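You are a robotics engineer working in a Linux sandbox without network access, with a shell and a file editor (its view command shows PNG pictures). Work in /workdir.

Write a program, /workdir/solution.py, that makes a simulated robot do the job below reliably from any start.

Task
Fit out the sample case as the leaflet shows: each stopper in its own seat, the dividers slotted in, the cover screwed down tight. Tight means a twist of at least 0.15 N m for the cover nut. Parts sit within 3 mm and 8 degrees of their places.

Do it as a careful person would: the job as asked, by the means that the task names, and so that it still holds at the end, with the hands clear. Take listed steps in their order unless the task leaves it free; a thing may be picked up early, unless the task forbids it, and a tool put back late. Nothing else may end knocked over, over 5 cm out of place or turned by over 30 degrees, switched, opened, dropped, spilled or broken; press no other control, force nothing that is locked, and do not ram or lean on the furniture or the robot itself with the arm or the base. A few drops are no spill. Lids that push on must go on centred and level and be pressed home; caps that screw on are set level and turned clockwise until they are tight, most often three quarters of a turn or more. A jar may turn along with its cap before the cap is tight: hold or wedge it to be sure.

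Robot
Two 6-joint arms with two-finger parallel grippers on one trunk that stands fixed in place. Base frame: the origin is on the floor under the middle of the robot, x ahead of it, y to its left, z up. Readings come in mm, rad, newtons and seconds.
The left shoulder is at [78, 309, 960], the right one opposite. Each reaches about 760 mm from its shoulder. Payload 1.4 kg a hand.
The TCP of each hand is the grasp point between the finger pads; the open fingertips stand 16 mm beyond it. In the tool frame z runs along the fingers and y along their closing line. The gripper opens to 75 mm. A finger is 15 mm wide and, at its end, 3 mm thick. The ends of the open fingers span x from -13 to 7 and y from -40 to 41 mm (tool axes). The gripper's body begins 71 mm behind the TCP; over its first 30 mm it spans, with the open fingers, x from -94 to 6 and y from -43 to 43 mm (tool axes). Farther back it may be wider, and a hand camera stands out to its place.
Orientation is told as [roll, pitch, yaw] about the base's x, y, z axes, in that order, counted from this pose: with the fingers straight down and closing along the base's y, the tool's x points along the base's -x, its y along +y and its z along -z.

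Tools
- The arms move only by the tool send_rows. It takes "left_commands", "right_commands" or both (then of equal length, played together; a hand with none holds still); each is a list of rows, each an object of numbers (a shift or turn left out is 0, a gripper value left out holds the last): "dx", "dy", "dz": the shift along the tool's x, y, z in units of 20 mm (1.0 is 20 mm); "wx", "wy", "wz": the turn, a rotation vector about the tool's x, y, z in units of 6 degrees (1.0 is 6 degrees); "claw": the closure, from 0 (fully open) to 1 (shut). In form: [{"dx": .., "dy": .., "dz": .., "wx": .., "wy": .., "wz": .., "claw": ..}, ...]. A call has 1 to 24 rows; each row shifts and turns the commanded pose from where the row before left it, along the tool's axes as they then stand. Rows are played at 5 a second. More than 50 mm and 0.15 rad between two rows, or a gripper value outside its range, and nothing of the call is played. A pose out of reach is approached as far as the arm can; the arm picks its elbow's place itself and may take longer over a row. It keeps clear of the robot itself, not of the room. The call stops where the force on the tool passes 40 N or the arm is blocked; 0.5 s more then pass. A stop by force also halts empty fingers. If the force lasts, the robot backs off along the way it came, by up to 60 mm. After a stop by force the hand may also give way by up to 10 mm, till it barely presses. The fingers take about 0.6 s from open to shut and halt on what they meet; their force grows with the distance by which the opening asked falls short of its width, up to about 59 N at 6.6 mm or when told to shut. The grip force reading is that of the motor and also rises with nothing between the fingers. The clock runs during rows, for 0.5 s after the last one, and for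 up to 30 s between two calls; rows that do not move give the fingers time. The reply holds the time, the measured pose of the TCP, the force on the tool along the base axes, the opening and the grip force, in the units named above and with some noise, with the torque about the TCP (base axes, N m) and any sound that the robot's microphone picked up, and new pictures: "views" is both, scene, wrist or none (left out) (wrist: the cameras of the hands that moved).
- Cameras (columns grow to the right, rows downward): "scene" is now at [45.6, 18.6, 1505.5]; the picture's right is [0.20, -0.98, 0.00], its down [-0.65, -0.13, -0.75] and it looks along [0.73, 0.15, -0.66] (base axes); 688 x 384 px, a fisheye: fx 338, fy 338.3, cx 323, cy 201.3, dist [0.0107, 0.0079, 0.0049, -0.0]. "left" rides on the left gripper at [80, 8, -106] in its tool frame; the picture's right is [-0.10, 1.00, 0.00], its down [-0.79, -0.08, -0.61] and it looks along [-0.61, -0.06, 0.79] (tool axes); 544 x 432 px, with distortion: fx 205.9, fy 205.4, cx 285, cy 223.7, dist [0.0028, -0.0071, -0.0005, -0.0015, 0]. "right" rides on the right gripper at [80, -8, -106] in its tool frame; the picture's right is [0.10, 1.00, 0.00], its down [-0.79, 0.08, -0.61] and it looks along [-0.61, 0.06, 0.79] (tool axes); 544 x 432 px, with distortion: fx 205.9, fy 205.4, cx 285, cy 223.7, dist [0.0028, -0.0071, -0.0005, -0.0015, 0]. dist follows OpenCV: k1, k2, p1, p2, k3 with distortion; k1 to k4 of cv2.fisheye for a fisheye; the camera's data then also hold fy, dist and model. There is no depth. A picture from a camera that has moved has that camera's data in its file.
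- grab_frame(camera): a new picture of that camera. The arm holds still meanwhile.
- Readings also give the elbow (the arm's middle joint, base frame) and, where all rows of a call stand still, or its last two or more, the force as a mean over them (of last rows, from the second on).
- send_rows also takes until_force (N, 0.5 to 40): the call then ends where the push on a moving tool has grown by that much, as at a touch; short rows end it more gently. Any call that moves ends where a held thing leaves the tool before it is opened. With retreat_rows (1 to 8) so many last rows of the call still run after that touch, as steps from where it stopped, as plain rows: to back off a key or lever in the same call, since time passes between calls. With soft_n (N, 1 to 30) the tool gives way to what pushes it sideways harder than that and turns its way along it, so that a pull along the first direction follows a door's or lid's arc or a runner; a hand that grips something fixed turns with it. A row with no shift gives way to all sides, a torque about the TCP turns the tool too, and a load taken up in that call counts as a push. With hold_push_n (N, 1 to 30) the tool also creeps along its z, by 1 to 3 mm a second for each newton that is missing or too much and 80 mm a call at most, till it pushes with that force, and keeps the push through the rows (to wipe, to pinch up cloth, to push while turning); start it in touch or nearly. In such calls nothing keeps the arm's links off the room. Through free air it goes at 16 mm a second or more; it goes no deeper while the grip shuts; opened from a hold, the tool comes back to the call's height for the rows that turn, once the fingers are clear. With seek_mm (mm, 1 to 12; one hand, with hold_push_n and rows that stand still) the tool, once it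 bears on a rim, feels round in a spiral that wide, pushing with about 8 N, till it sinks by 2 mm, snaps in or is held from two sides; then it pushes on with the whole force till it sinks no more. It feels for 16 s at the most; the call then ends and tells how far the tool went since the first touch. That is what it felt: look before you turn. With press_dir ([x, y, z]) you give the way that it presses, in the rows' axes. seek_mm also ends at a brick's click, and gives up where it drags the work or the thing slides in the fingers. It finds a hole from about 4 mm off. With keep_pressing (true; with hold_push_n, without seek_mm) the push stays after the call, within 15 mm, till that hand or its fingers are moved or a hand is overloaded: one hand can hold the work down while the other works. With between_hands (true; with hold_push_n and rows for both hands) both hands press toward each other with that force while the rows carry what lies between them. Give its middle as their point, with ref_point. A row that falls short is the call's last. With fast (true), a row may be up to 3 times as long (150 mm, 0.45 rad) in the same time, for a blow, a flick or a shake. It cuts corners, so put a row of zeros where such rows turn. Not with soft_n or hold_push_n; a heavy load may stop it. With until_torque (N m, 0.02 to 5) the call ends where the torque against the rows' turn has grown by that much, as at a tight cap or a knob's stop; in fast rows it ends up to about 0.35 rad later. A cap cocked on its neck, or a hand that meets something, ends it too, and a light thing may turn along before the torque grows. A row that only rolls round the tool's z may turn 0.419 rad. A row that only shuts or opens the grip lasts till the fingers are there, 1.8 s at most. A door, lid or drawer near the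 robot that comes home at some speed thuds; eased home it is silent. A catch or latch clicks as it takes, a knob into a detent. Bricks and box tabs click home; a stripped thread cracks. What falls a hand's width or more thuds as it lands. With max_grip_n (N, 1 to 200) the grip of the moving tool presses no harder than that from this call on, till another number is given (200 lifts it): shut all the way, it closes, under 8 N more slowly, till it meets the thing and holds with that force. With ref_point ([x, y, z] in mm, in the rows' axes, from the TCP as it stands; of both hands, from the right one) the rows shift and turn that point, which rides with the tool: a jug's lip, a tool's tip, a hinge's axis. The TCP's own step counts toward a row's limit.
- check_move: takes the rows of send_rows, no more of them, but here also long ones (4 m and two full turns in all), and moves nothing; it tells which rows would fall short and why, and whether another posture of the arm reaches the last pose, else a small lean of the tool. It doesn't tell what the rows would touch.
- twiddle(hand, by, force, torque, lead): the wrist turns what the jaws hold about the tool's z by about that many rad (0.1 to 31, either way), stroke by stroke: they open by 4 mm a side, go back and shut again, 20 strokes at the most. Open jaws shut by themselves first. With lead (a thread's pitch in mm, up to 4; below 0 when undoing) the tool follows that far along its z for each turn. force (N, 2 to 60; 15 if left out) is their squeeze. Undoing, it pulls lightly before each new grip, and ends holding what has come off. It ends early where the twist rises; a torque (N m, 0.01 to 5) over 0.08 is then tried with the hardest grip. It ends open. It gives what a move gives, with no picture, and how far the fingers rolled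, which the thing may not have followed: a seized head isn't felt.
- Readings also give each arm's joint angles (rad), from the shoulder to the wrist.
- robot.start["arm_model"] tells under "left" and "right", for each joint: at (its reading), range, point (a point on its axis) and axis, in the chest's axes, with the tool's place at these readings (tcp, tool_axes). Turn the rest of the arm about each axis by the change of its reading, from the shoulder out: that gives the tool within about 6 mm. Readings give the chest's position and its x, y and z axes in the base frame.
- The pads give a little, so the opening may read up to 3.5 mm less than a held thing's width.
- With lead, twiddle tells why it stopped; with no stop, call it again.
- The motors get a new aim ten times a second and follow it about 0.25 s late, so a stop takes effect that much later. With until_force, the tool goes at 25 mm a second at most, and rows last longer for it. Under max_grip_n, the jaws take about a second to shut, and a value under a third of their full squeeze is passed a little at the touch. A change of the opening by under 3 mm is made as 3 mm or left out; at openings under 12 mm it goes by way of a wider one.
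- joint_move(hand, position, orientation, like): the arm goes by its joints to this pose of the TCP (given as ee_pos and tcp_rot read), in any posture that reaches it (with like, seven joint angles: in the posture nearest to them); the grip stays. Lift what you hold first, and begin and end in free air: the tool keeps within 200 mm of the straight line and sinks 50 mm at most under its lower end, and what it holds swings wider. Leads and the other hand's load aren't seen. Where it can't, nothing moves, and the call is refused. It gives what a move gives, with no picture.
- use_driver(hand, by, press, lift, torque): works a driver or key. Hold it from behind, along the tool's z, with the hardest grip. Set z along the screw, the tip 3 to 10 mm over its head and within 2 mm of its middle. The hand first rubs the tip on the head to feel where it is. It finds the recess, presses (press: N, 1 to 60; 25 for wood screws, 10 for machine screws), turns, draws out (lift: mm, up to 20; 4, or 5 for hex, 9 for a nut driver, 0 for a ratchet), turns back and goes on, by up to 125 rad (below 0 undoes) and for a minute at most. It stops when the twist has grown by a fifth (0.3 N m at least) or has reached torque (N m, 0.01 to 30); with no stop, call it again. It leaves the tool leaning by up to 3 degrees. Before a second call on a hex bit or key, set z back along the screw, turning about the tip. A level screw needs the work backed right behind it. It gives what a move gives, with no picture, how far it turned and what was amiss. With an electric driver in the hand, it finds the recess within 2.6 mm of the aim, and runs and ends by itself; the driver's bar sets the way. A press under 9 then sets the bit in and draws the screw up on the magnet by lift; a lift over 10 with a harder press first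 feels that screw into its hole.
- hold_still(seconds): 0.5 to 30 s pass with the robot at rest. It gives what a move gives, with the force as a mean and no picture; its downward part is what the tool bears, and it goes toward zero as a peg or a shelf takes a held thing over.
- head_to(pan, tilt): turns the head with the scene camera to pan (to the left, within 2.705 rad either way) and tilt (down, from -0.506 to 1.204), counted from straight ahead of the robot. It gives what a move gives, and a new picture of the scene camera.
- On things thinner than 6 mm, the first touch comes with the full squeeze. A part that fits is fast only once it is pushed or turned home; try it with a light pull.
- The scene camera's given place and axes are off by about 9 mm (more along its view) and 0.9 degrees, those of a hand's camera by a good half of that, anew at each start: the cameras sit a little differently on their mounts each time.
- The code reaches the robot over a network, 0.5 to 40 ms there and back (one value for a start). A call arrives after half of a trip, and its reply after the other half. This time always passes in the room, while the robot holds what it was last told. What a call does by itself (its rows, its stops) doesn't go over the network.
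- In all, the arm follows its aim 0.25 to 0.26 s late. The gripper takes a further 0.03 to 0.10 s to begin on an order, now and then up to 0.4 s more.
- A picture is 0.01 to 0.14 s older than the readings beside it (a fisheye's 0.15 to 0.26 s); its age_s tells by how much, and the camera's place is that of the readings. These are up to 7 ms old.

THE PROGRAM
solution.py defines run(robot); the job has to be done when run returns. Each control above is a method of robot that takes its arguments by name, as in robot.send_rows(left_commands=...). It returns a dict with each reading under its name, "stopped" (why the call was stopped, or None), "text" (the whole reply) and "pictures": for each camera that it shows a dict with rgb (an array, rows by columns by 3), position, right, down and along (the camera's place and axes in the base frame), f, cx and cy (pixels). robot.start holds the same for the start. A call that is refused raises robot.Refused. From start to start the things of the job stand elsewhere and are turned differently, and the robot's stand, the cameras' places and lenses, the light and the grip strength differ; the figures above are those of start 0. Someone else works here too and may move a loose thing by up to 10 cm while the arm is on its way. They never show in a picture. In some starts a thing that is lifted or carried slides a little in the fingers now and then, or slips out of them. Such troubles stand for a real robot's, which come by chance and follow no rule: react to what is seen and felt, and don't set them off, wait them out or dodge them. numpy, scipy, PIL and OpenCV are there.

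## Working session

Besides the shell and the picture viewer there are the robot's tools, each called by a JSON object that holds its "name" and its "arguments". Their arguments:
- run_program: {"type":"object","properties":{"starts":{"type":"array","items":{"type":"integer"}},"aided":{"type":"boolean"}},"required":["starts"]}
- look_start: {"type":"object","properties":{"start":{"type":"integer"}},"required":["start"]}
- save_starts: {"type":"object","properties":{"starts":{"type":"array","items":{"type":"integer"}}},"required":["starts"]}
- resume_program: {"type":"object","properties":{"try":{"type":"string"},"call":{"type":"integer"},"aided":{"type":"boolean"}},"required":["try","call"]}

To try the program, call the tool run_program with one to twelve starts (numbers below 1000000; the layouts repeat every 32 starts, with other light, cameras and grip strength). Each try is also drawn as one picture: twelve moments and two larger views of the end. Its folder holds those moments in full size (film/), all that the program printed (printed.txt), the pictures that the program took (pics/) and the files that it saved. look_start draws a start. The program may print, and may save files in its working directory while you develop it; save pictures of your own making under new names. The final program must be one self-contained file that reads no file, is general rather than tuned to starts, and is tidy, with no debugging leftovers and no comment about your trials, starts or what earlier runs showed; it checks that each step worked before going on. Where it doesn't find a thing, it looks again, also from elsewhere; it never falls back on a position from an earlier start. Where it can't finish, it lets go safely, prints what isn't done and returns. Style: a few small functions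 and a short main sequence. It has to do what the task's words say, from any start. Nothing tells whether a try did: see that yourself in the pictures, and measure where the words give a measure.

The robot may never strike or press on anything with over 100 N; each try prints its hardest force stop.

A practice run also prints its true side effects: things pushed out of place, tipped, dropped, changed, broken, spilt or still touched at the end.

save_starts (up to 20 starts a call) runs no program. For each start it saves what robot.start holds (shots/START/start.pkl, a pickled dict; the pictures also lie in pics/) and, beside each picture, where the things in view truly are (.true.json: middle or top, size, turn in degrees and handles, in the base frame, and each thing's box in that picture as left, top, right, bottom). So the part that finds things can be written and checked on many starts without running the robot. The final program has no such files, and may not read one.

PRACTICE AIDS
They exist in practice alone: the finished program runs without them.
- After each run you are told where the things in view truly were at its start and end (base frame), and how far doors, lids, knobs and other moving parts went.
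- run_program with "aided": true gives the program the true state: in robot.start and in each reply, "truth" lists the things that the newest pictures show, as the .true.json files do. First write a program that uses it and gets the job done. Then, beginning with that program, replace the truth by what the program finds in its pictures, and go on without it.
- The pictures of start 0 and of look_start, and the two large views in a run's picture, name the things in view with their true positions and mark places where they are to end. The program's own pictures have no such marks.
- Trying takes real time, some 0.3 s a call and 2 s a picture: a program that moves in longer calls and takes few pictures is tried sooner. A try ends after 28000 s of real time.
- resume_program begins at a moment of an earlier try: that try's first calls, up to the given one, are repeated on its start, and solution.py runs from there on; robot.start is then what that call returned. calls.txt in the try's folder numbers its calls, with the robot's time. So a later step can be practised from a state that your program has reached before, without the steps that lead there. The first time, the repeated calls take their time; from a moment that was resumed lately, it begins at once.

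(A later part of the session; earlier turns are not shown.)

```bash
cd /workdir && cat src/50_bench.py src/60_steps.py
```

```text
# ---------------------------------------------------------------- knowing where things are

GOOD, FINE = 0.42, 0.62                             # how well an outline has to match, and how well it should
SWAY = spread((0, 0, 1.5), (0.3, 0.3, 0))           # how far a calibrated hand may be off in height and tilt
IN_CLIPS = spread((0.1, 1, 0), (0, 2, 0))           # how a divider sits in its rack


class Bench:
    """The robot, and what it knows of the things on the table."""

    def __init__(self, robot):
        self.robot, self.left, self.right = robot, Arm(robot, "left"), Arm(robot, "right")
        self.arms = self.left, self.right
        self.table, self.tray, self.cover = make_table(), make_tray(), make_cover()
        self.long_rack = make_rack("long rack", (18, 70), 60, (0,))
        self.short_rack = make_rack("short rack", (72, 55), 45, RACK_PLACES)
        self.stoppers = [t.on(self.tray, t.home) for t in make_stoppers()]
        self.case = make_case(self.stoppers)
        self.long_divider = make_long_divider().on(self.long_rack, flat(0, 0, BOARD), IN_CLIPS)
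        self.short_dividers = [make_short_divider().on(self.short_rack, flat(x, 0, BOARD), IN_CLIPS) for x in RACK_PLACES]
        self.studs = [make_stud().on(self.case, flat(x, y, WALL)) for x, y in STUDS]
        self.nuts = [make_nut() for _ in STUDS]
        self.things, self.sights, self.scene_pose = [self.table], [], None

    def group(self, thing):
        return [t for t in self.things if t.rides(thing)]

    def in_view(self, arm):
        return self.things + [arm.hand] if arm else self.things

    def scene(self):
        for arm in self.arms:
            arm.rest()
        return View(self.robot.grab_frame(camera="scene")["pictures"]["scene"], self.scene_pose)

    def align(self, view, arm, loose, wanted=None, sway=SWAY, starts=(None,), widths=(1, 3), good=GOOD):
        """Fits the loose things to the picture, from several starts and ever more widely until it matches well.
        Keeps the best fit, if it is good enough."""
        things = self.in_view(arm)
        wanted = wanted or [t for t in self.things if any(map(t.rides, loose))]
        state = lambda: (view.pose, [(t.local, t.seen, t.match) for t in things])

        def restore(camera, rest):
            view.pose = camera
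            for thing, own in zip(things, rest):
                thing.local, thing.seen, thing.match = own

        before = state()
        best, kept = good, None
        for start, width in product(starts, widths):
            restore(*before)
            if start is not None:
                next(iter(loose)).at(start)
            match = fit(view, things, {t: s * width for t, s in loose.items()}, wanted, arm and arm.hand, sway)
            show(view, things, wanted, match)  # DEV
            if match > best:
                best, kept = match, state()
            if match > FINE:
                break
        if best < 0.6: restore(*before); dump(self, view, arm, loose, wanted, sway)  # DEV
        restore(*kept or before)
        if arm:
            arm.drift = arm.pose @ inv(arm.true(arm.q)) @ arm.drift
        return bool(kept)

    def search(self, view, arm, thing, centre, half, yaws, z=TABLE, sway=SWAY):
        """Looks for a thing in an area of a picture."""
        yaws = [thing.yaw] if thing.round else yaws
        poses = [pose for _, pose in spot(view, self.in_view(arm), thing, centre, half, yaws, z, count=3)]
        return self.align(view, arm, {thing: thing.doubt(4)}, sway=sway, starts=poses)

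    def find(self, view, thing, centre, half, yaws, riders=()):
        self.things += [thing, *riders]
        if not self.search(view, None, thing, centre, half, yaws, sway=np.zeros(6)):
            raise Trouble(f"the {thing.name} isn't to be seen")

    def observe_held(self, arm, thing, view=None):
        """Corrects a thing's place in the fingers, where it can slide and tip between the pads."""
        across = np.abs(thing.local[1, :3])
        slip = spread(1.2 - across, 0.15 + across * min(60 / np.abs(thing.corners).max(), 2))
        slip[5] *= not thing.round
        return self.align(view or arm.view(), arm, {thing: slip}, sway=np.zeros(6))

    def observe(self, arm, thing, mm=2.0, view=None, good=GOOD):
        """Corrects a thing's place on its base, as this arm sees it now."""
        view = view or arm.view()
        thing = thing if thing.play is None else thing.base
        loose = {thing: thing.doubt(mm)} | {t: t.play for t in self.group(thing) if t.play is not None}
        if not (self.align(view, arm, loose, good=good)
                or self.search(view, arm, thing, thing.place, 40, thing.yaw + np.arange(-12, 13, 4), thing.place[2])):
            raise Trouble(f"the {thing.name} isn't where it was")

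    def ease(self, arm, T, opening, beside):
        """How much room a hand pose leaves the joints, and the fingers among the other things."""
        room = min(arm.room(T), arm.room(moved(T, 30 * UP)))
        if room < 0.03:
            return room - 99
        points = put(T, hand_points(opening))
        return min(20 * room, 7) + min(min(t.gap(points) for t in self.things if t is not beside), 5)

    def roomiest(self, arm, poses, opening, beside):
        return max(poses, key=lambda T: self.ease(arm, T, opening, beside))

    def calibrate(self):
        """Looks at the case from many sides to learn where the hands and their cameras truly are."""
        for arm in self.arms:
            arm.jaws(40)
            eyes = []
            for x, y, z, lean, roll in POSTS:
                arm.travel(arm.over(self.case.place + [x, -y * arm.sign, z], lean, roll))
                view, case = arm.view(), self.case.pose
                sway = spread((0, 0, 8), (2, 2, 0)) / (1 + len(eyes)) ** 0.5
                if self.search(view, arm, self.case, self.case.place, 50, self.case.yaw + np.arange(-9, 10, 3), sway=sway):
                    sight, held = inv(self.case.pose) @ view.pose, arm.pose
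                    fit(view, self.in_view(arm), {arm.hand: spread(6 / (1 + len(eyes)), 0.4)})
                    if arm.hand.match > GOOD:
                        eye = inv(arm.pose) @ view.pose
                        eyes.append(np.r_[eye[:3, 3], angle(eye)])
                        arm.eye = twist(np.median(eyes, 0))
                    self.sights.append((arm, arm.q + arm.backlash, sight))
                    self.case.at(case)
                    self.adjust()
            if len(eyes) < 3:
                raise Trouble(f"the {arm.side} hand's camera doesn't see the case and the fingers")
            log(arm.side, "eyes", len(eyes), np.std(eyes, 0) * [1, 1, 1, 57, 57, 57])  # DEV
            arm.rest()

    def adjust(self):
        """Sets the joint offsets and the case's place so that they explain all sights of the case."""
        start = self.case.pose

        def misses(x):
            self.case.at(start @ flat(20 * x[0], 20 * x[1], 0, 3 * x[2]))
            for arm, own in zip(self.arms, x[3:].reshape(2, 12)):
                arm.offsets, arm.tip, arm.drift = own[:6] * 0.025, twist(own[6:] * spread(1.5, 0.4)), np.eye(4)
            errors = [inv(arm.true(q - arm.backlash)) @ self.case.pose @ sight @ inv(arm.eye) for arm, q, sight in self.sights]
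            errors = np.array([np.r_[E[:3, 3], 250 * angle(E)] for E in errors]).ravel()
            return np.r_[errors / (1 + (errors / 4) ** 2) ** 0.25, x]

        misses(least_squares(misses, np.zeros(27), ftol=1e-4).x)
        if len(self.sights) % 8 == 0: log("  adjust", np.array([np.r_[E[:3, 3], 250 * angle(E)] for E in [inv(arm.true(q - arm.backlash)) @ self.case.pose @ sight @ inv(arm.eye) for arm, q, sight in self.sights]]).std(0), self.case.place, self.case.yaw)  # DEV

    def survey(self):
        """Finds the case, calibrates all three cameras on it, and then finds the rest."""
        self.robot.head_to(pan=0, tilt=0.9)
        view = self.scene()
        self.find(view, self.case, (585, 0), 130, range(-30, 31, 3), self.studs)
        seen = self.case.pose
        self.calibrate()
        self.scene_pose = self.case.pose @ inv(seen) @ view.pose
        view = self.scene()
        self.align(view, None, {}, [self.case], spread(8, (0.7, 0.7, 1)))
        self.scene_pose = view.pose
        self.find(view, self.tray, (505, -345), 140, range(-40, 41, 4), self.stoppers)
        self.find(view, self.short_rack, (715, -310), 140, range(-60, 61, 6), self.short_dividers)
        self.find(view, self.long_rack, (725, -20), (120, 180), range(-30, 31, 3), [self.long_divider])
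        self.find(view, self.cover, (625, 315), 150, range(50, 131, 5))
        for nut in self.nuts:
            self.find(view, nut, (470, 0), (110, 240), [0])


POSTS = [(-60, 130, 170, 20, 0), (-20, 90, 125, 28, 0), (-30, 120, 120, 14, 95), (-40, 50, 115, 22, -95),
         (-140, 60, 120, 0, 0), (-120, 130, 115, 0, -60), (-10, 0, 115, 38, 30), (-110, -50, 120, 20, -30)]


# ---------------------------------------------------------------- taking and setting down

TIPS = np.array([[0, -12, 12.0], [0, 12, 12]])


def take(bench, arm, thing, grip, force, spare=14):
    """Grips a thing; the grip is the hand's pose in the thing's frame."""
    arm.jaws(thing.width + spare)
    arm.travel(moved(thing.pose @ grip, 35 * UP))
    bench.observe(arm, thing, 3)
    arm.glide(moved(thing.pose @ grip, 8 * UP))
    for _ in range(3):
        bench.observe(arm, thing)
        if arm.landing(thing.pose @ grip, TIPS, [1])[1] < 1.5 and abs(arm.height(thing.pose @ grip, TIPS)) < 1.6:
            break
        arm.poise(thing.pose @ grip, TIPS, 1.0, tilt=2)
    arm.jaws(0, force)
    arm.relax()
    log(" gripped", arm.opening, (inv(thing.pose @ grip) @ arm.pose)[:3, 3])  # DEV
    if not -4.5 < arm.opening - thing.width < 2:
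        raise Trouble(f"the fingers didn't get the {thing.name}")
    thing.at(moved(thing.pose, -(inv(arm.pose) @ thing.pose)[1, 3] * arm.pose[:3, 1]))
    if thing.play is None:
        bench.observe(arm, thing, 1)
    else:
        pivot, across = frame(arm.pose[:3, 3]), arm.pose[:3, 1] * np.sign(arm.pose[:3, 1] @ thing.pose[:3, 0])
        thing.at(pivot @ frame(R=turn(np.cross(thing.pose[:3, 0], across))) @ inv(pivot) @ thing.pose)
    thing.on(arm.hand)


def let_go(arm, thing, base, spare=12):
    arm.relax()
    arm.jaws(thing.width + spare)
    thing.on(base)


def round_grips(arm, thing, height, leans):
    """Hand poses from all sides for a thing that is round about z, with the fingertips at that height."""
    toward = heading(thing.place - arm.base)
    return [tips_at(thing.place + height * UP, toward + side, lean)
            for side in (0, 20, -20, 40, -40, 60, -60, 80, -80) for lean in leans]


def bare_table(bench, view, area):
    return (likeness(view, bench.things, area)[..., 0] > 0.45) & (view.colours(bench.things, area) == 0)


def parking_place(bench, arm, view):
    """A bare place at the arm's side of the table, where it reaches straight down."""
    area = grid((450, -420 * arm.sign), (120, 200), 4, TABLE)
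    room = 4 * cv2.distanceTransform(np.pad(np.uint8(bare_table(bench, view, area)), 1), cv2.DIST_L2, 5)[1:-1, 1:-1]
    worth = np.minimum(room, 42) - 0.3 * np.maximum(norm(area - arm.base, axis=2) - 480, 0) + 0.02 * np.abs(area[..., 1])
    return area.reshape(-1, 3)[worth.argmax()]


def park_nut(bench, arm, nut, place):
    grip = inv(nut.pose) @ bench.roomiest(arm, round_grips(arm, nut, 2.5, range(0, 45, 4)), 42, nut)
    take(bench, arm, nut, grip, 15)
    goal = bench.roomiest(arm, [flat(*place, yaw) @ inv(nut.local) for yaw in range(0, 360, 10)], 42, nut)
    arm.travel(moved(goal, 12 * UP))
    arm.lower(goal, TIPS, 3)
    let_go(arm, nut, None)
    nut.at(flat(*nut.place[:2], TABLE))


def park_nuts(bench):
    view = bench.scene()
    bench.nuts.sort(key=lambda nut: -nut.place[1])
    for arm, nuts in zip(bench.arms, (bench.nuts[:2], bench.nuts[2:])):
        for nut in nuts:
            park_nut(bench, arm, nut, parking_place(bench, arm, view))
        arm.rest()


def working_place(bench):
    """As near as the table's edge allows, between the tray and the cover."""
    area = grid((400, 0), (120, 160), 4, TABLE)
    edge = area[(bare_table(bench, bench.scene(), area).mean(1) > 0.5).argmax(), 0, 0]
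    right, left = (put(t.pose, t.corners)[:, 1] for t in (bench.tray, bench.cover))
    log("edge", edge, right.max(), left.min())  # DEV
    return flat(max(edge + 72, 425), np.clip((right.max() + left.min()) / 2, -10, 10), TABLE)


def shove_case(bench, goal, touch):
    """Slides the case with both fingertips on its front wall; touch is their x in the case's frame."""
    arm, case = bench.right, bench.case
    hook, off = tips_at((touch, 0, 20), 0, 30), 14 * np.sign(touch + 73)
    arm.jaws(75)
    arm.travel(case.pose @ moved(hook, (off, 0, 50)))
    bench.observe(arm, case, 3)
    arm.glide(case.pose @ moved(hook, (off, 0, 0)))
    aim = goal
    for _ in range(3):
        arm.glide(aim @ hook, step=8)
        case.at(flat(*put(arm.pose @ inv(hook), (0, 0, 0))[:2], TABLE, heading((arm.pose @ inv(hook))[:3, 0])))
        bench.observe(arm, case, 5)
        log("case", case.place, case.yaw, arm.reply["right_contact_force"])  # DEV
        if abs(case.place[0] - goal[0, 3]) < 6:
            break
        aim = moved(aim, (goal[0, 3] - case.place[0], 0, 0))
    arm.glide(case.pose @ moved(hook, (off, 0, 0)), case.pose @ moved(hook, (off, 0, 60)))


def aim(bench, arm, thing, goal, marks, within, look=True):
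    """Poises a held thing over a pose in the case, so that lowering lands its marks there."""
    for _ in range(4):
        view = arm.view()
        bench.observe_held(arm, thing, view)
        if look:
            bench.observe(arm, bench.case, 1, view, good=0.3)
        hand, points = bench.case.pose @ goal @ inv(thing.local), put(thing.local, marks)
        if arm.landing(hand, points, [1])[1] < within and 2 < arm.height(hand, points) < 9:
            break
        arm.poise(hand, points, 0.7 * within, 6)
    return hand, points


def carry(bench, arm, thing, *poses, **options):
    """Moves a held thing through poses in the case."""
    arm.glide(*(bench.case.pose @ T @ inv(thing.local) for T in poses), **options)


def heights(bench, thing, marks):
    """How high above the case's floor the marks on a thing are."""
    return put(thing.pose, marks)[:, 2] - TABLE - FLOOR


def enter(bench, arm, thing, seat, marks, depth, within, rest=0.0, look=True):
    """Lowers a held thing straight into its seat, down to the height where it is to be let go."""
    for shift in 2 * within * np.array([(0, 0), (0, 1), (0, -1), (1, 0), (-1, 0), (1, 1), (-1, -1), (1, -1), (-1, 1)]):
        carry(bench, arm, thing, moved(seat, (*shift, depth + 10)))
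        height = arm.lower(*aim(bench, arm, thing, moved(seat, (*shift, depth)), marks, within, look), 6)
        log(" entered", height)  # DEV
        if height < -1:
            carry(bench, arm, thing, moved(seat, (rest - 2) * UP), step=5)
            log(" seated", (inv(bench.case.pose @ seat) @ thing.pose)[:3, 3])  # DEV
            if thing.place[2] - TABLE - seat[2, 3] < rest + 2.5:
                return
    raise Trouble(f"the {thing.name} doesn't go into its place")


def tipped(toe, height, ahead, tip, aside=0.0):
    """A shift up and toward the toe, with a tip about the toe that raises the heel, and a swing of the heel (mm)."""
    way, length = toe / norm(toe), 2 * norm(toe)
    return frame(toe + height * UP + ahead * way, turn((tip * np.cross(UP, way) + aside * UP) / length)) @ frame(-toe)


def edge_into_ring(bench, arm, stopper, seat):
    """Sets the stopper's edge into the ring, draws it against the ring's wall and lays it level."""
    radius = stopper.corners[:, 0].max()
    toes, tip = [put(flat(0, 0, 0, yaw), (radius, 0, 0)) for yaw in range(0, 360, 30)], 0.32 * radius
    hand = lambda toe: bench.case.pose @ seat @ tipped(toe, 0, 0, tip) @ inv(stopper.local)
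    toe = max(toes, key=lambda toe: bench.ease(arm, hand(toe), stopper.width, stopper) + 0.05 * (hand(toe) @ arm.eye)[2, 3])
    for _ in range(4):
        carry(bench, arm, stopper, seat @ tipped(toe, RING + 10, -2.5, tip))
        hand, points = aim(bench, arm, stopper, seat @ tipped(toe, RING, -2.5, tip), [toe], 1.0)
        log(" entered", arm.lower(hand, points, 4))  # DEV
        carry(bench, arm, stopper, seat @ tipped(toe, 0, 3, tip), step=1.5, push=1)
        log(" drawn", (inv(bench.case.pose @ seat) @ stopper.pose)[:3, 3], heights(bench, stopper, [toe]))  # DEV
        for aside in (0, 3, -3):
            carry(bench, arm, stopper, seat @ frame(np.cross(UP, toe) * aside / norm(toe)) @ tipped(toe, -2, 2, 0), step=5, push=1)
            log(" level", (inv(bench.case.pose @ seat) @ stopper.pose)[:3, 3])  # DEV
            if heights(bench, stopper, [(0, 0, 0)])[0] < 1.5:
                return
    raise Trouble(f"the {stopper.name} doesn't go into its ring")


def put_stopper(bench, stopper):
    arm, case = bench.right, bench.case
    sides = range(-80, 81, 20) if stopper.round else [0]
    stopper.at(stopper.pose @ flat(0, 0, 0, -stopper.yaw * stopper.round))
    options = []
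    for lean in range(4, 37, 4):
        grips = [tips_at((0, 0, stopper.hold), side, lean) for side in sides]
        ends = [[bench.ease(arm, T @ G, stopper.width + spare, stopper) for G in grips]
                for T, spare in ((stopper.pose, 14), (case.pose @ stopper.seat, 8))]
        pick, place = (np.argmax(np.array(end) - 0.01 * np.abs(sides)) for end in ends)
        options.append((ends[0][pick] + ends[1][place] - 0.12 * lean, lean, sides[pick], sides[place]))
    worth, lean, pick, place = max(options)
    log(stopper.name, worth, lean, pick, place)  # DEV
    take(bench, arm, stopper, tips_at((0, 0, stopper.hold), pick, lean), 10)
    seat = stopper.seat @ flat(0, 0, 0, place - pick)
    arm.travel(moved(case.pose @ seat @ inv(stopper.local), 45 * UP))
    bench.observe(arm, case, 3)
    if stopper.round:
        edge_into_ring(bench, arm, stopper, seat)
    else:
        enter(bench, arm, stopper, seat, [(x, 0, 0) for x in (-20, 20)], BOX, 0.8, max(BOX - stopper.hold, 0))
    for f in (2, 6):  # DEV
        if stopper.round: arm.press(f, stopper.place); log(" press", heights(bench, stopper, [(0, 0, 0)]))  # DEV
    let_go(arm, stopper, case, 8)
    arm.glide(moved(arm.pose, 25 * UP), step=5)
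    arm.glide(arm.over(stopper.place + [15, 0, 70], 5))
    view = arm.view()
    bench.observe(arm, case, view=view)
    stopper.local = seat
    ok = bench.align(view, arm, {stopper: stopper.doubt(1.5)}, sway=np.zeros(6))
    log(" placed", ok, (inv(seat) @ stopper.local)[:3, 3], arm.reply["t"], truth(bench.robot, stopper.name, "right"))  # DEV


def square_grips(plate):
    """Grips near the divider's heel, leaning toward its toe."""
    return [tips_at((0, -plate.hold, 24), 90, lean) for lean in range(28, 47, 2)]


def within_reach(arm, plate, pose=None):
    pose = plate.pose if pose is None else pose
    return max(arm.room(moved(pose @ G, 20 * UP)) for G in square_grips(plate)) > 0.1


def face(arm, plates):
    """Of a divider's two ends, makes the one nearer to the arm its heel."""
    for plate in plates:
        plate.local = plate.local @ flat(0, 0, 0, 180 * (put(inv(plate.pose), arm.base)[1] > 0))


def fork(bench, arm, plate):
    """Sets the open fingers astride a divider near its heel, as squarely as the arm can."""
    away = -np.sign(put(inv(plate.pose), arm.base)[0])
    poses = ((tips_at((0, -plate.hold, 25), 90 - away * slant, lean), slant) for slant in range(0, 60, 2) for lean in (40, 46))
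    grip, slant = next((G, slant) for G, slant in poses if arm.room(moved(plate.pose @ G, 30 * UP)) > 0.06)
    grip = moved(grip, (6 * away * np.sin(np.radians(slant)), 0, 0))
    log("fork", plate.name, slant, plate.base.place, plate.base.yaw)  # DEV
    arm.jaws(20 * np.tan(np.radians(slant)) + 18 / np.cos(np.radians(slant)))
    arm.travel(moved(plate.pose @ grip, 30 * UP))
    bench.observe(arm, plate, 3)
    arm.glide(moved(plate.pose @ grip, 20 * UP))
    bench.observe(arm, plate)
    arm.poise(plate.pose @ grip, TIPS, 2, 18, tilt=3)
    arm.lower(plate.pose @ grip, TIPS)
    return away, slant


def draw_long_rack(bench, arm):
    """Draws one end of the long divider toward the robot, until a hand can take it."""
    plate = bench.long_divider
    for _ in range(4):
        if within_reach(arm, plate):
            return
        away, slant = fork(bench, arm, plate)
        shift = -away * (14 + 1.2 * slant) * plate.pose[:3, 0]
        arm.glide(moved(arm.pose, shift * [1, 1, 0]), step=4)
        plate.base.at(plate.base.pose @ flat(0, 0, 0, -away * 0.4 * slant))
        snap(bench, arm, [plate.base, plate])  # DEV
        arm.glide(moved(arm.pose, 35 * UP - 0.1 * shift))
        bench.observe(arm, plate, 6)
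        log(" drawn", plate.base.place, plate.base.yaw, np.degrees(angle(plate.local)))  # DEV
    raise Trouble("the long divider stays out of reach")


def drag_rack(bench, arm, plate, goal):
    """Slides the short rack to a pose, by one of its dividers."""
    rack = plate.base
    away, slant = fork(bench, arm, plate)
    grip = frame(put(plate.pose, (0, -plate.hold, 0)))
    arm.jaws(0, 30)
    rack.at(grip @ flat(0, 0, 0, -away * slant) @ inv(grip) @ rack.pose)
    bench.observe(arm, plate, 5)
    log(" turned", rack.place, rack.yaw, arm.opening, np.degrees(angle(plate.local)))  # DEV
    hold = inv(rack.pose) @ arm.pose
    way = [between(rack.pose, goal, s) for s in np.linspace(0, 1, 21)]
    way = list(takewhile(lambda T: arm.room(T @ hold) > 0.02, way[1:]))
    arm.glide(way[-1] @ hold, step=5)
    rack.at(way[-1])
    arm.relax()
    arm.jaws(20)
    arm.glide(arm.raised(arm.pose, arm.pose[2, 3] + 30))
    bench.observe(arm, plate, 4)
    log(" dragged", len(way), rack.place, rack.yaw, goal[:3, 3], heading(goal[:3, 0]))  # DEV


def handy_place(bench, arm, rack, plates):
    """The nearest pose of the rack, clear of the other things, in which all its dividers are within reach."""
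    away, others = -np.sign(put(inv(plates[0].pose), arm.base)[0]), [t for t in bench.things[1:] if not t.rides(rack)]
    outline = grid((0, 0), (72, 72), 8, 4).reshape(-1, 3)
    moves = sorted(product(range(0, 80, 4), range(-50, 1, 10), range(-30, 31, 10)), key=lambda m: m[0] + 0.3 * np.hypot(*m[1:]))
    for swing, x, y in moves:
        pose = moved(rack.pose @ flat(0, 0, 0, -away * swing), (x, y, 0))
        if all(within_reach(arm, p, moved(pose, (10, 0, 0)) @ p.local) for p in plates) \
                and min(t.gap(put(pose, outline)) for t in others) > 2:
            return pose
    raise Trouble("there is no room to turn the short rack")


def slot_in(bench, arm, plate, seat):
    """Sets the divider's toe into its slot, pushes it to the slot's back and lowers the heel into the other one."""
    toe, heel = ends = np.array([[0, plate.half, 0], [0, -plate.half, 0]])
    depth, tip = WALL - FLOOR, 9
    for shift in (0, 1.6, -1.6, 3.2, -3.2):
        start = lambda height: seat @ frame((shift, 0, 0)) @ tipped(toe, height, -2, tip)
        carry(bench, arm, plate, start(depth + 10))
        arm.lower(*aim(bench, arm, plate, start(depth), ends, 1.0), 6)
        log(" toe", heights(bench, plate, ends) - depth, plate.local[:3, 3])  # DEV
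        spy(bench, plate)  # DEV
        bench.observe_held(arm, plate)
        if heights(bench, plate, ends)[0] > depth - 2.5:
            continue
        for aside in (0, 4, -4, 7, -7):
            carry(bench, arm, plate, seat @ tipped(toe, depth - 8, 2, 0, aside), step=2, push=1)
            log(" heel", heights(bench, plate, ends) - depth)  # DEV
            if heights(bench, plate, ends).max() < depth - 3:
                break
        else:
            continue
        for aside in (0, 3, -3):
            carry(bench, arm, plate, seat @ tipped(toe, -2, 0, 0, aside), step=4, push=1.5)
            log(" down", heights(bench, plate, ends))  # DEV
            if heights(bench, plate, ends).mean() < 4:
                return
    raise Trouble(f"the {plate.name} doesn't go into its slots")


def put_divider(bench, arm, plate, seat):
    case = bench.case
    grip = max(square_grips(plate), key=lambda G: min(arm.room(moved(plate.pose @ G, 20 * UP)), 0.2) + 0.1 * (G @ arm.eye)[2, 3] / 60)
    log(plate.name, np.degrees(np.arccos(-grip[2, 2])))  # DEV
    take(bench, arm, plate, grip, 200)
    arm.travel(moved(case.pose @ seat @ inv(plate.local), 65 * UP))
    bench.observe(arm, case, 3)
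    slot_in(bench, arm, plate, seat)
    let_go(arm, plate, case, 10)
    plate.local = seat
    arm.glide(moved(arm.pose, 25 * UP), step=5)
    spy(bench, plate)  # DEV


def put_dividers(bench):
    plate = bench.long_divider
    arm = min(bench.arms, key=lambda arm: abs(put(inv(plate.pose), arm.base)[0]) + 0.3 * norm(plate.place - arm.base))
    face(arm, [plate])
    draw_long_rack(bench, arm)
    put_divider(bench, arm, plate, flat(0, 0, FLOOR, 90 - 90 * arm.sign))
    arm.rest()
    arm, rack, home = bench.right, bench.short_rack, bench.short_rack.pose
    plates = bench.short_dividers
    face(arm, plates)
    drag_rack(bench, arm, plates[0], handy_place(bench, arm, rack, plates))
    for plate, y in zip(plates[::-1], SLOTS):
        if plate is plates[0]:
            drag_rack(bench, arm, plate, home)
        put_divider(bench, arm, plate, flat(0, y, FLOOR, -90))


def put_cover(bench):
    arm, case, cover = bench.left, bench.case, bench.cover
    grips = [tips_at((0, 0, 7), -90, lean) for lean in range(10, 46, 3)]
    grip = max(grips, key=lambda G: min(arm.room(moved(T @ G, 40 * UP)) for T in (cover.pose, case.pose @ cover.seat)))
    arm.travel(moved(case.pose @ cover.seat @ grip, 20 * UP))
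    bench.observe(arm, case, 3)
    bench.observe(arm, case, 1)
    drift = arm.drift
    take(bench, arm, cover, grip, 45, 24)
    arm.travel(moved(case.pose @ cover.seat @ inv(cover.local), 45 * UP))
    arm.drift = drift
    enter(bench, arm, cover, cover.seat, [(x, y, 0) for x, y in STUDS], STUD_TOP - WALL, 1.2, look=False)
    log("cover", (inv(case.pose) @ cover.pose)[:3, 3], cover.yaw - case.yaw)  # DEV
    let_go(arm, cover, case)
    cover.bodies = make_cover("haze").bodies
    cover.local = cover.seat


def screw_nut(bench, arm, nut, stud):
    case = bench.case
    grip = inv(nut.pose) @ bench.roomiest(arm, round_grips(arm, nut, 3, [0])[:1], 42, nut)
    take(bench, arm, nut, grip, 15)
    yaw = heading(stud.place - arm.base) - heading(arm.pose[:3, 0] * -1) + nut.yaw
    goal = lambda height: flat(*stud.place[:2], TABLE + STUD_TOP + height, yaw) @ inv(nut.local)
    arm.travel(goal(25))
    bench.observe(arm, case, 3)
    arm.glide(goal(12))
    for _ in range(4):
        view = arm.view()
        bench.observe_held(arm, nut, view)
        bench.align(view, arm, {case: case.doubt(1), bench.cover: bench.cover.doubt(1)})
        bench.align(view, arm, {stud: stud.doubt(1)}, sway=np.zeros(6))
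        marks = [nut.local[:3, 3]]
        log(stud.local[:3, 3], nut.local[:3, 3], bench.cover.local[:3, 3])  # DEV
        if arm.landing(goal(0), marks, [1])[1] < 0.7 and arm.height(goal(0), marks) < 9:
            break
        arm.poise(goal(0), marks, 0.5, 6)
    log("nut down", arm.lower(goal(0), marks, 6))  # DEV
    arm.press(2, nut.place)
    log("nut pressed", nut.place - stud.place - (STUD_TOP - WALL) * UP)  # DEV
    snap(bench, arm, [nut, stud])  # DEV
```

```bash
cd /workdir && cat dev/hooks.py dev/x7.py dev/x8.py dev/x5.py dev/r1.py dev/lay.py dev/lg.sh dev/m.py dev/build.sh; ls
```

```text
# ---- dev only
import pickle, time, os
np.set_printoptions(suppress=True, precision=2, linewidth=200)
_LOG = open("log.txt", "w"); _N = [0]; SAVE = [True]
def log(*a):
    print(*[("%.2f" % x if isinstance(x, (float, np.floating)) else x) for x in a], file=_LOG, flush=True)
def show(view, things, wanted, match):
    _N[0] += 1
    log("  [%03d] fit" % _N[0], ",".join(t.name[:10] for t in wanted[:1]), "%.2f" % match, "n=%d" % sum(t.seen for t in wanted))
    if SAVE[0]:
        k = 2
        im = cv2.resize((255 * (view.rgb[:, :, ::-1] / 255) ** 0.8).astype(np.uint8), None, fx=k, fy=k, interpolation=cv2.INTER_CUBIC)
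        try:
            for u in view.pixels(view.outlines(things, wanted, 4.0)[0]):
                cv2.circle(im, tuple(np.int32((u + .5) * k * 16 - 8)), 14, (255, 255, 0), -1, cv2.LINE_AA, 4)
        except Exception as e: pass
        cv2.imwrite("f%03d.jpg" % _N[0], im if view.data["model"] == "fisheye" else im[::-1, ::-1], [1, 88])
def snap(b, arm, wanted): show(arm.view(), b.things + [arm.hand], wanted, 0)
def truth(robot, name, camera="scene"):
    t = robot.grab_frame(camera=camera).get("truth") or []
    return [(np.round(x["centre"], 1), x["yaw"]) for x in t if name in x["name"]]
def extra(r): return [l for l in r['text'].split('\n') if not l.startswith(('left_', 'right_', 'chest', 'head', 't:'))]
class Counted:
    def __init__(self, robot, n=0): self.r, self.n, self.start = robot, n, robot.start
    def __getattr__(self, k):
        def f(**a):
            self.n += 1
            return getattr(self.r, k)(**a)
        return f
def save(b, name):
    for a in b.arms: a.reply = {k: v for k, v in a.reply.items() if k != 'pictures'}
    class P(pickle.Pickler):
        def persistent_id(s, o):
            if o is b.robot: return 'robot'
            if isinstance(o, type) and globals().get(o.__name__) is o and o.__name__ in ('Body', 'Thing', 'Arm', 'Bench', 'View'): return o.__name__
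    b.calls = b.robot.n
    with open(name + '.ck', 'wb') as f: P(f).dump(b)
    log('SAVED', name, 'call', b.calls, 't', max(a.reply['t'] for a in b.arms))
def load(robot, path):
    robot = Counted(robot)
    class U(pickle.Unpickler):
        def persistent_load(s, k): return robot if k == 'robot' else globals()[k]
    b = U(open('/workdir/runs/' + path + '.ck', 'rb')).load(); robot.n = b.calls
    return b
def run(robot):
    import traceback
    try: main(robot)
    except Exception: log('CRASH', traceback.format_exc()[-500:]); print('CRASH')
def renew(b):
    """new models into an old checkpoint"""
    b.case.bodies = make_case(make_stoppers()).bodies
    if not hasattr(b, 'studs'):
        b.studs = [make_stud().on(b.case, flat(x, y, WALL)) for x, y in STUDS]; b.things += b.studs
    for t, n in zip([b.table, b.tray] + b.stoppers + b.nuts + b.short_dividers + [b.long_divider], [make_table(), make_tray()] + make_stoppers() + [make_nut()] * 4 + [make_short_divider()] * 4 + [make_long_divider()]):
        t.bodies = n.bodies
        t.__dict__.update({k: v for k, v in n.__dict__.items() if k not in ("base", "local")})
    for t in b.things + [a.hand for a in b.arms]: t.play = IN_CLIPS if t.base in (b.long_rack, b.short_rack) else None
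    b.cover.bodies = make_cover('haze' if b.cover.base is b.case else 'glass').bodies
    return b
DUMP = [40]
def dump(b, view, arm, loose, wanted, sway):
    if not SAVE[0] or DUMP[0] <= 0: return
    DUMP[0] -= 1
    T = b.in_view(arm); ix = lambda t: -1 if t is None else T.index(t) if t in T else -2
    pickle.dump(dict(pic=view.data, cam=view.pose, things=[(t.name, ix(t.base), t.local, t.pose) for t in T], w=arm and arm.opening,
                     loose={ix(t): s for t, s in loose.items()}, wanted=[ix(t) for t in wanted], sway=sway), open('d%03d.pkl' % _N[0], 'wb'))
def spy(b, thing):
    t = b.robot.grab_frame(camera="scene").get("truth") or []
    t = [x for x in t if x["name"] == thing.name]
    if t:
        x = min(t, key=lambda x: norm(np.array(x["centre"]) - thing.place)); log(" true", np.array(x["centre"]), x["yaw"])
def main(robot):
    b=renew(load(robot,'021_start0/wound')); b.robot.n=419; a=b.left; nut=b.nuts[0]; stud=b.studs[0]; case=b.case
    a.read(robot.start); a.sync(); nut.local[2,3]=4.87
    def look():
        v=a.view()
        b.align(v,a,{case:case.doubt(2),b.cover:b.cover.doubt(0.5),nut:spread((0.2,0.2,1.5),0)})
        log('  nut %.2f'%nut.local[2,3],'case',case.place[:2],case.yaw)
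    hand=lambda side,h: tips_at(nut.place+h*UP,heading(stud.place-a.base)+side,0)
    look()
    for k in range(6):
        grip=inv(flat(*nut.place,heading(-a.pose[:3,0])))@a.pose; y0=heading(-a.pose[:3,0]); c=heading(stud.place-a.base); z=nut.place
        ys=np.linspace(y0,c-102,9)
        try:
          for y1,y2 in zip(ys,ys[1:]):
            a.follow(np.array([a.solve(flat(*z,y)@grip) for y in np.linspace(y1,y2,int((y1-y2)/7.5)+2)[1:]]),push=2)
            log('   yaw %.1f'%(heading(-a.pose[:3,0])-y2),a.reply['left_moment'][2],np.round(put(a.pose@inv(grip),(0,0,0))-z,1),a.reply.get('sound'))
        except Trouble as e: log(e, a.opening, put(a.pose@inv(grip),(0,0,0))-z)
        look(); a.relax(); a.jaws(48)
        s0=heading(-a.pose[:3,0])-c
        a.follow(a.line([hand(s0,15)],10))
        a.follow(np.array([a.solve(hand(s,15)) for s in np.linspace(s0,102,28)]))
        look()
        a.glide(hand(102,5)); a.poise(hand(102,3.5),TIPS,1.2,tilt=2)
        a.jaws(0,12); a.relax(); log(k,'grip',a.opening,a.reply['left_grasp_force'],a.reply['t'])
        save(b,'g%d'%k)
    a.jaws(48); a.rest()
def main(robot):
    b=renew(load(robot,'018_start0/drawn'))
    try: put_dividers(b)
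    except Trouble as e: log(e)
def run(robot):
    b=Bench(Counted(robot)); SAVE[0]=False; b.survey(); save(b,'survey')
    park_nuts(b); save(b,'parked'); SAVE[0]=True
    shove_case(b,working_place(b),-49.5); b.right.rest(); save(b,'drawn')
    log(truth(b.robot,'case'), b.case.place, b.case.yaw)
    put_cover(b); b.left.rest(); save(b,'covered')
exec(open('/workdir/dev/dv.py').read()); __name__='x'; exec(open('/workdir/dev/lay.py').read())
R,L=Linkage('right'),Linkage('left')
room=lambda a,T:a.slack(a.ik(T))
def slant(a,P,hold,lift,m,leans=(40,46,50)):
    if put(inv(P),a.base)[1]>0: P=P@flat(0,0,0,180)
    away=-np.sign(put(inv(P),a.base)[0])
    for s in range(0,90,2):
        for l in leans:
            if room(a,moved(P@tips_at((0,-hold,25),90-away*s,l),lift*UP))>m: return s
    return 99
def need(a,P,hold):
    if put(inv(P),a.base)[1]>0: P=P@flat(0,0,0,180)
    away=-np.sign(put(inv(P),a.base)[0])
    for d in range(0,60,2):
        Q=P@frame((0,40,0))@flat(0,0,0,-away*d)@frame((0,-40,0))
        if max(room(a,moved(Q@tips_at((0,-hold,24),90,l),20*UP)) for l in range(28,47,2))>0.1: return d
for n,Y in enumerate(LAY[:32:2]):
    P=Y['long']@frame((0,0,8)); S=Y['short']@frame((-54,0,8))
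    print(2*n,P[:2,3].round(),round(heading(P[:,0])),'R',[slant(R,P,h,30,.06) for h in (112,138)],need(R,P,112),need(R,P,130),'L',[slant(L,P,h,30,.06) for h in (112,138)],need(L,P,112),need(L,P,130),'| short',round(heading(S[:,0])),[slant(R,S,h,30,.06) for h in (40,58)])
exec(open('/workdir/dev/dv.py').read())
import json
class Rb: pass
def start(n):
    rb=Rb(); rb.start=pickle.load(open(f'/workdir/shots/{n}/start.pkl','rb')); return rb
def layout(n):
    tr={}
    for f in glob.glob(f'/workdir/shots/{n}/**/*.true.json',recursive=True):
        d=json.load(open(f)); d=d if isinstance(d,list) else d.get('things',d)
        for t in d: tr.setdefault(t['name'],{})[tuple(t['centre'])]=t
    one=lambda k:list(tr[k].values())[0]
    P=lambda k:flat(*one(k)['centre'][:2],740,one(k)['yaw']+90)
    c=(np.array(one('plastic-top stopper')['centre'])+one('short wine cork')['centre'])/2
    sd=np.array(sorted(tr['short divider']))
    yaw=one('short divider')['yaw']+90; r=sd[0]+54*np.array([np.cos(np.radians(yaw)),np.sin(np.radians(yaw)),0])
    return dict(case=P('sample case'),long=P('long divider'),tray=flat(c[0],c[1],740,one('jar bung')['yaw']+90),short=flat(r[0],r[1],740,yaw),n=len(sd))
LAY=[layout(n) for n in range(32)]
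if __name__=='__main__':
    for n,L in enumerate(LAY): print(n,' '.join('%s(%4.0f,%4.0f,%3.0f)'%(k,*L[k][:2,3],heading(L[k][:,0])) for k in ('case','long','tray','short')),L['n'])
#!/bin/bash
# compact log view: dev/lg.sh RUN [first] [count]; poise runs are shown as count + last state
python - "$@" <<'P'
import sys,glob,re
a=sys.argv[1:]; L=open(glob.glob('/workdir/runs/'+a[0]+'*')[0]+'/log.txt').read().split('\n'); out=['']; n=0
for i,l in enumerate(L):
    if 'nudge' in l or re.match(r' *m \d',l) or not l.strip(): continue
    l=re.sub(r' +',' ',l).replace('[ ','[').replace(' ]',']')
    if l.startswith(' poise'):
        n+=1; last=l[7:]; continue
    if n: out[-1]+=' P%d(%s)'%(n,last); n=0
    m=re.match(r' \[(\d+)\] fit (.*) ([\d.]+) n=',l)
    if m: out[-1]+=(' %d:%s%s'%(int(m[1]),m[2].replace(' ','')[:4],m[3][1:])) if float(m[3])<float(__import__("os").environ.get("Q",0.55)) else ""
    elif l.startswith(' '): out[-1]+=' |'+l
    else: out.append(l)
f=int(a[1]) if len(a)>1 else 0; c=int(a[2]) if len(a)>2 else 90
for l in out[f:][:c]: print(l[:520])
P
import sys,cv2,numpy as np
# m.py run cols scale [x0,y0,x1,y1] n n n...
run,cols,sc=sys.argv[1],int(sys.argv[2]),float(sys.argv[3]); a=sys.argv[4:]; box=None
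import glob
run=glob.glob('/workdir/runs/'+run+'*')[0]
if ',' in a[0]: box=[int(x) for x in a[0].split(',')]; a=a[1:]
ims=[]
for n in a:
    im=cv2.imread(f'{run}/f{int(n):03d}.jpg')
    if box: im=im[box[1]:box[3],box[0]:box[2]]
    im=cv2.resize(im,None,fx=sc,fy=sc,interpolation=cv2.INTER_AREA if sc<1 else cv2.INTER_CUBIC); cv2.putText(im,n,(3,14),0,0.5,(0,255,255),1); ims.append(im)
H=max(i.shape[0] for i in ims);W=max(i.shape[1] for i in ims)
ims=[cv2.copyMakeBorder(i,0,H-i.shape[0],0,W-i.shape[1],0) for i in ims]
while len(ims)%cols: ims.append(ims[0]*0)
cv2.imwrite('/workdir/tmp/a.png',np.vstack([np.hstack(ims[i:i+cols]) for i in range(0,len(ims),cols)]))
#!/bin/bash
# usage: dev/build.sh [dev files appended after the source]
cd /workdir; cat src/*.py "$@" > solution.py; python -c "import ast;ast.parse(open('solution.py').read())" && wc -l solution.py
dev
pics
runs
shots
solution.py
src
start0
tmp
```

```bash
cd /workdir && python dev/lay.py && ls runs | tail -15 && cat dev/dv.py
```

```text
0 case( 582,  12,  0) long( 705, -27,  2) tray( 497,-351, -5) short( 690,-332,-28) 4
1 case( 584, -11, -7) long( 739,   5,  2) tray( 492,-368, 10) short( 702,-297, 24) 4
2 case( 587, -11,  6) long( 730, -31, 11) tray( 526,-377, -3) short( 705,-332,  7) 4
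3 case( 594,  18,  1) long( 746, -13,  6) tray( 508,-341, -9) short( 704,-324, 34) 4
4 case( 562,  15, -1) long( 753, -19, -9) tray( 490,-320, 11) short( 701,-316, 15) 4
5 case( 601,  17,  2) long( 740,  25, -8) tray( 520,-310, -4) short( 715,-282, 33) 4
6 case( 585,   3,  0) long( 722, -48, -5) tray( 508,-371, -1) short( 681,-300,-12) 4
7 case( 566,  14, -3) long( 723,  39, -6) tray( 520,-370, -9) short( 760,-318, 18) 4
8 case( 569,  -4, -5) long( 743,  31, -9) tray( 492,-332, -1) short( 711,-319, 13) 4
9 case( 577,   6, -5) long( 728,  42, -7) tray( 522,-335,  2) short( 697,-359, -5) 4
10 case( 586,   7,  5) long( 737,  11, -1) tray( 489,-322,  1) short( 708,-284, 21) 4
11 case( 597, -14, -2) long( 740,  32,  2) tray( 503,-331, -4) short( 687,-333,-26) 4
12 case( 579,   3,  6) long( 725,   5, -2) tray( 493,-339, -4) short( 718,-334,-16) 4
13 case( 584,  -2, 10) long( 738, -28, -2) tray( 498,-349, 14) short( 740,-301,-24) 4
14 case( 602, -10, -3) long( 743,  12,  4) tray( 527,-374,  0) short( 701,-286, 26) 4
15 case( 594,  14, -5) long( 731,  50, -5) tray( 478,-344,  1) short( 688,-313,-28) 4
16 case( 578,   9, -7) long( 734, -48, -6) tray( 513,-348, -6) short( 728,-341,-33) 4
17 case( 609,  -7, -1) long( 732,  43, -7) tray( 508,-377, -5) short( 714,-319, 26) 4
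18 case( 569,   4,  0) long( 683,   7,  0) tray( 493,-324, -3) short( 722,-321, 19) 4
19 case( 577,   6,  1) long( 755, -12, -3) tray( 480,-342,  2) short( 702,-349,-13) 4
20 case( 595, -10,  6) long( 725,   0,  0) tray( 511,-330, -4) short( 705,-293,  6) 4
21 case( 597,   3,  2) long( 732, -20, -6) tray( 492,-318, -3) short( 672,-266,  8) 4
22 case( 583,  -5, -7) long( 750, -28,-10) tray( 498,-332,-10) short( 693,-292,-15) 4
23 case( 567,   3, -2) long( 726, -68,  9) tray( 525,-339, 20) short( 743,-332, 36) 4
24 case( 578,   6, -2) long( 725,  38, -5) tray( 506,-338, -4) short( 717,-303, -8) 4
25 case( 594,  -5,  6) long( 748,   0, -4) tray( 488,-368, -8) short( 710,-263, 10) 4
26 case( 603,   9,  1) long( 748, -54,-10) tray( 508,-363,  0) short( 722,-320, -6) 4
27 case( 587,   6, -3) long( 721, -41, 10) tray( 476,-322,  4) short( 730,-287,  2) 4
28 case( 578,  -8,  7) long( 749,  30,  8) tray( 481,-335,  0) short( 686,-344,-16) 4
29 case( 587, -11,  0) long( 750, -16,  5) tray( 490,-354,  6) short( 698,-293,  0) 4
30 case( 582,   1, -5) long( 709,  10,  0) tray( 488,-336,  6) short( 678,-269, 15) 4
31 case( 573,  -2,  1) long( 702,-105, -7) tray( 533,-314,  2) short( 715,-355,  9) 4
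014_start0
015_start5
016_start0
017_start0
018_start0
019_start0
020_start0
021_start0
022_start0
023_start0
024_start0
025_start0
026_start0
027_start0
028_start0
import glob,pickle,sys,time
import numpy as np
np.set_printoptions(suppress=True,precision=2,linewidth=200)
for f in sorted(glob.glob('/workdir/src/*.py')): exec(compile(open(f).read(),f,'exec'))
def draw(view,things,wanted,k=2,box=None,gamma=0.8,flip=True):
    im=cv2.resize((255*(view.rgb[:,:,::-1]/255)**gamma).astype(np.uint8),None,fx=k,fy=k,interpolation=cv2.INTER_CUBIC)
    P=view.outlines(things,wanted,3.0)[0]
    for u in view.pixels(P): cv2.circle(im,tuple(np.int32((u+.5)*k*16-8)),int(14),(255,255,0),-1,cv2.LINE_AA,4)
    if box: im=im[int(box[1]*k):int(box[3]*k),int(box[0]*k):int(box[2]*k)]
    return im[::-1,::-1].copy() if flip else im
def sheet(ims,cols,out='/workdir/tmp/a.png'):
    H=max(i.shape[0] for i in ims);W=max(i.shape[1] for i in ims)
    ims=[cv2.copyMakeBorder(i,0,H-i.shape[0],0,W-i.shape[1],0) for i in ims]
    while len(ims)%cols: ims.append(ims[0]*0)
    cv2.imwrite(out,np.vstack([np.hstack(ims[i:i+cols]) for i in range(0,len(ims),cols)]))
def log(*a): pass
def show(*a): pass
def dump(*a): pass
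```

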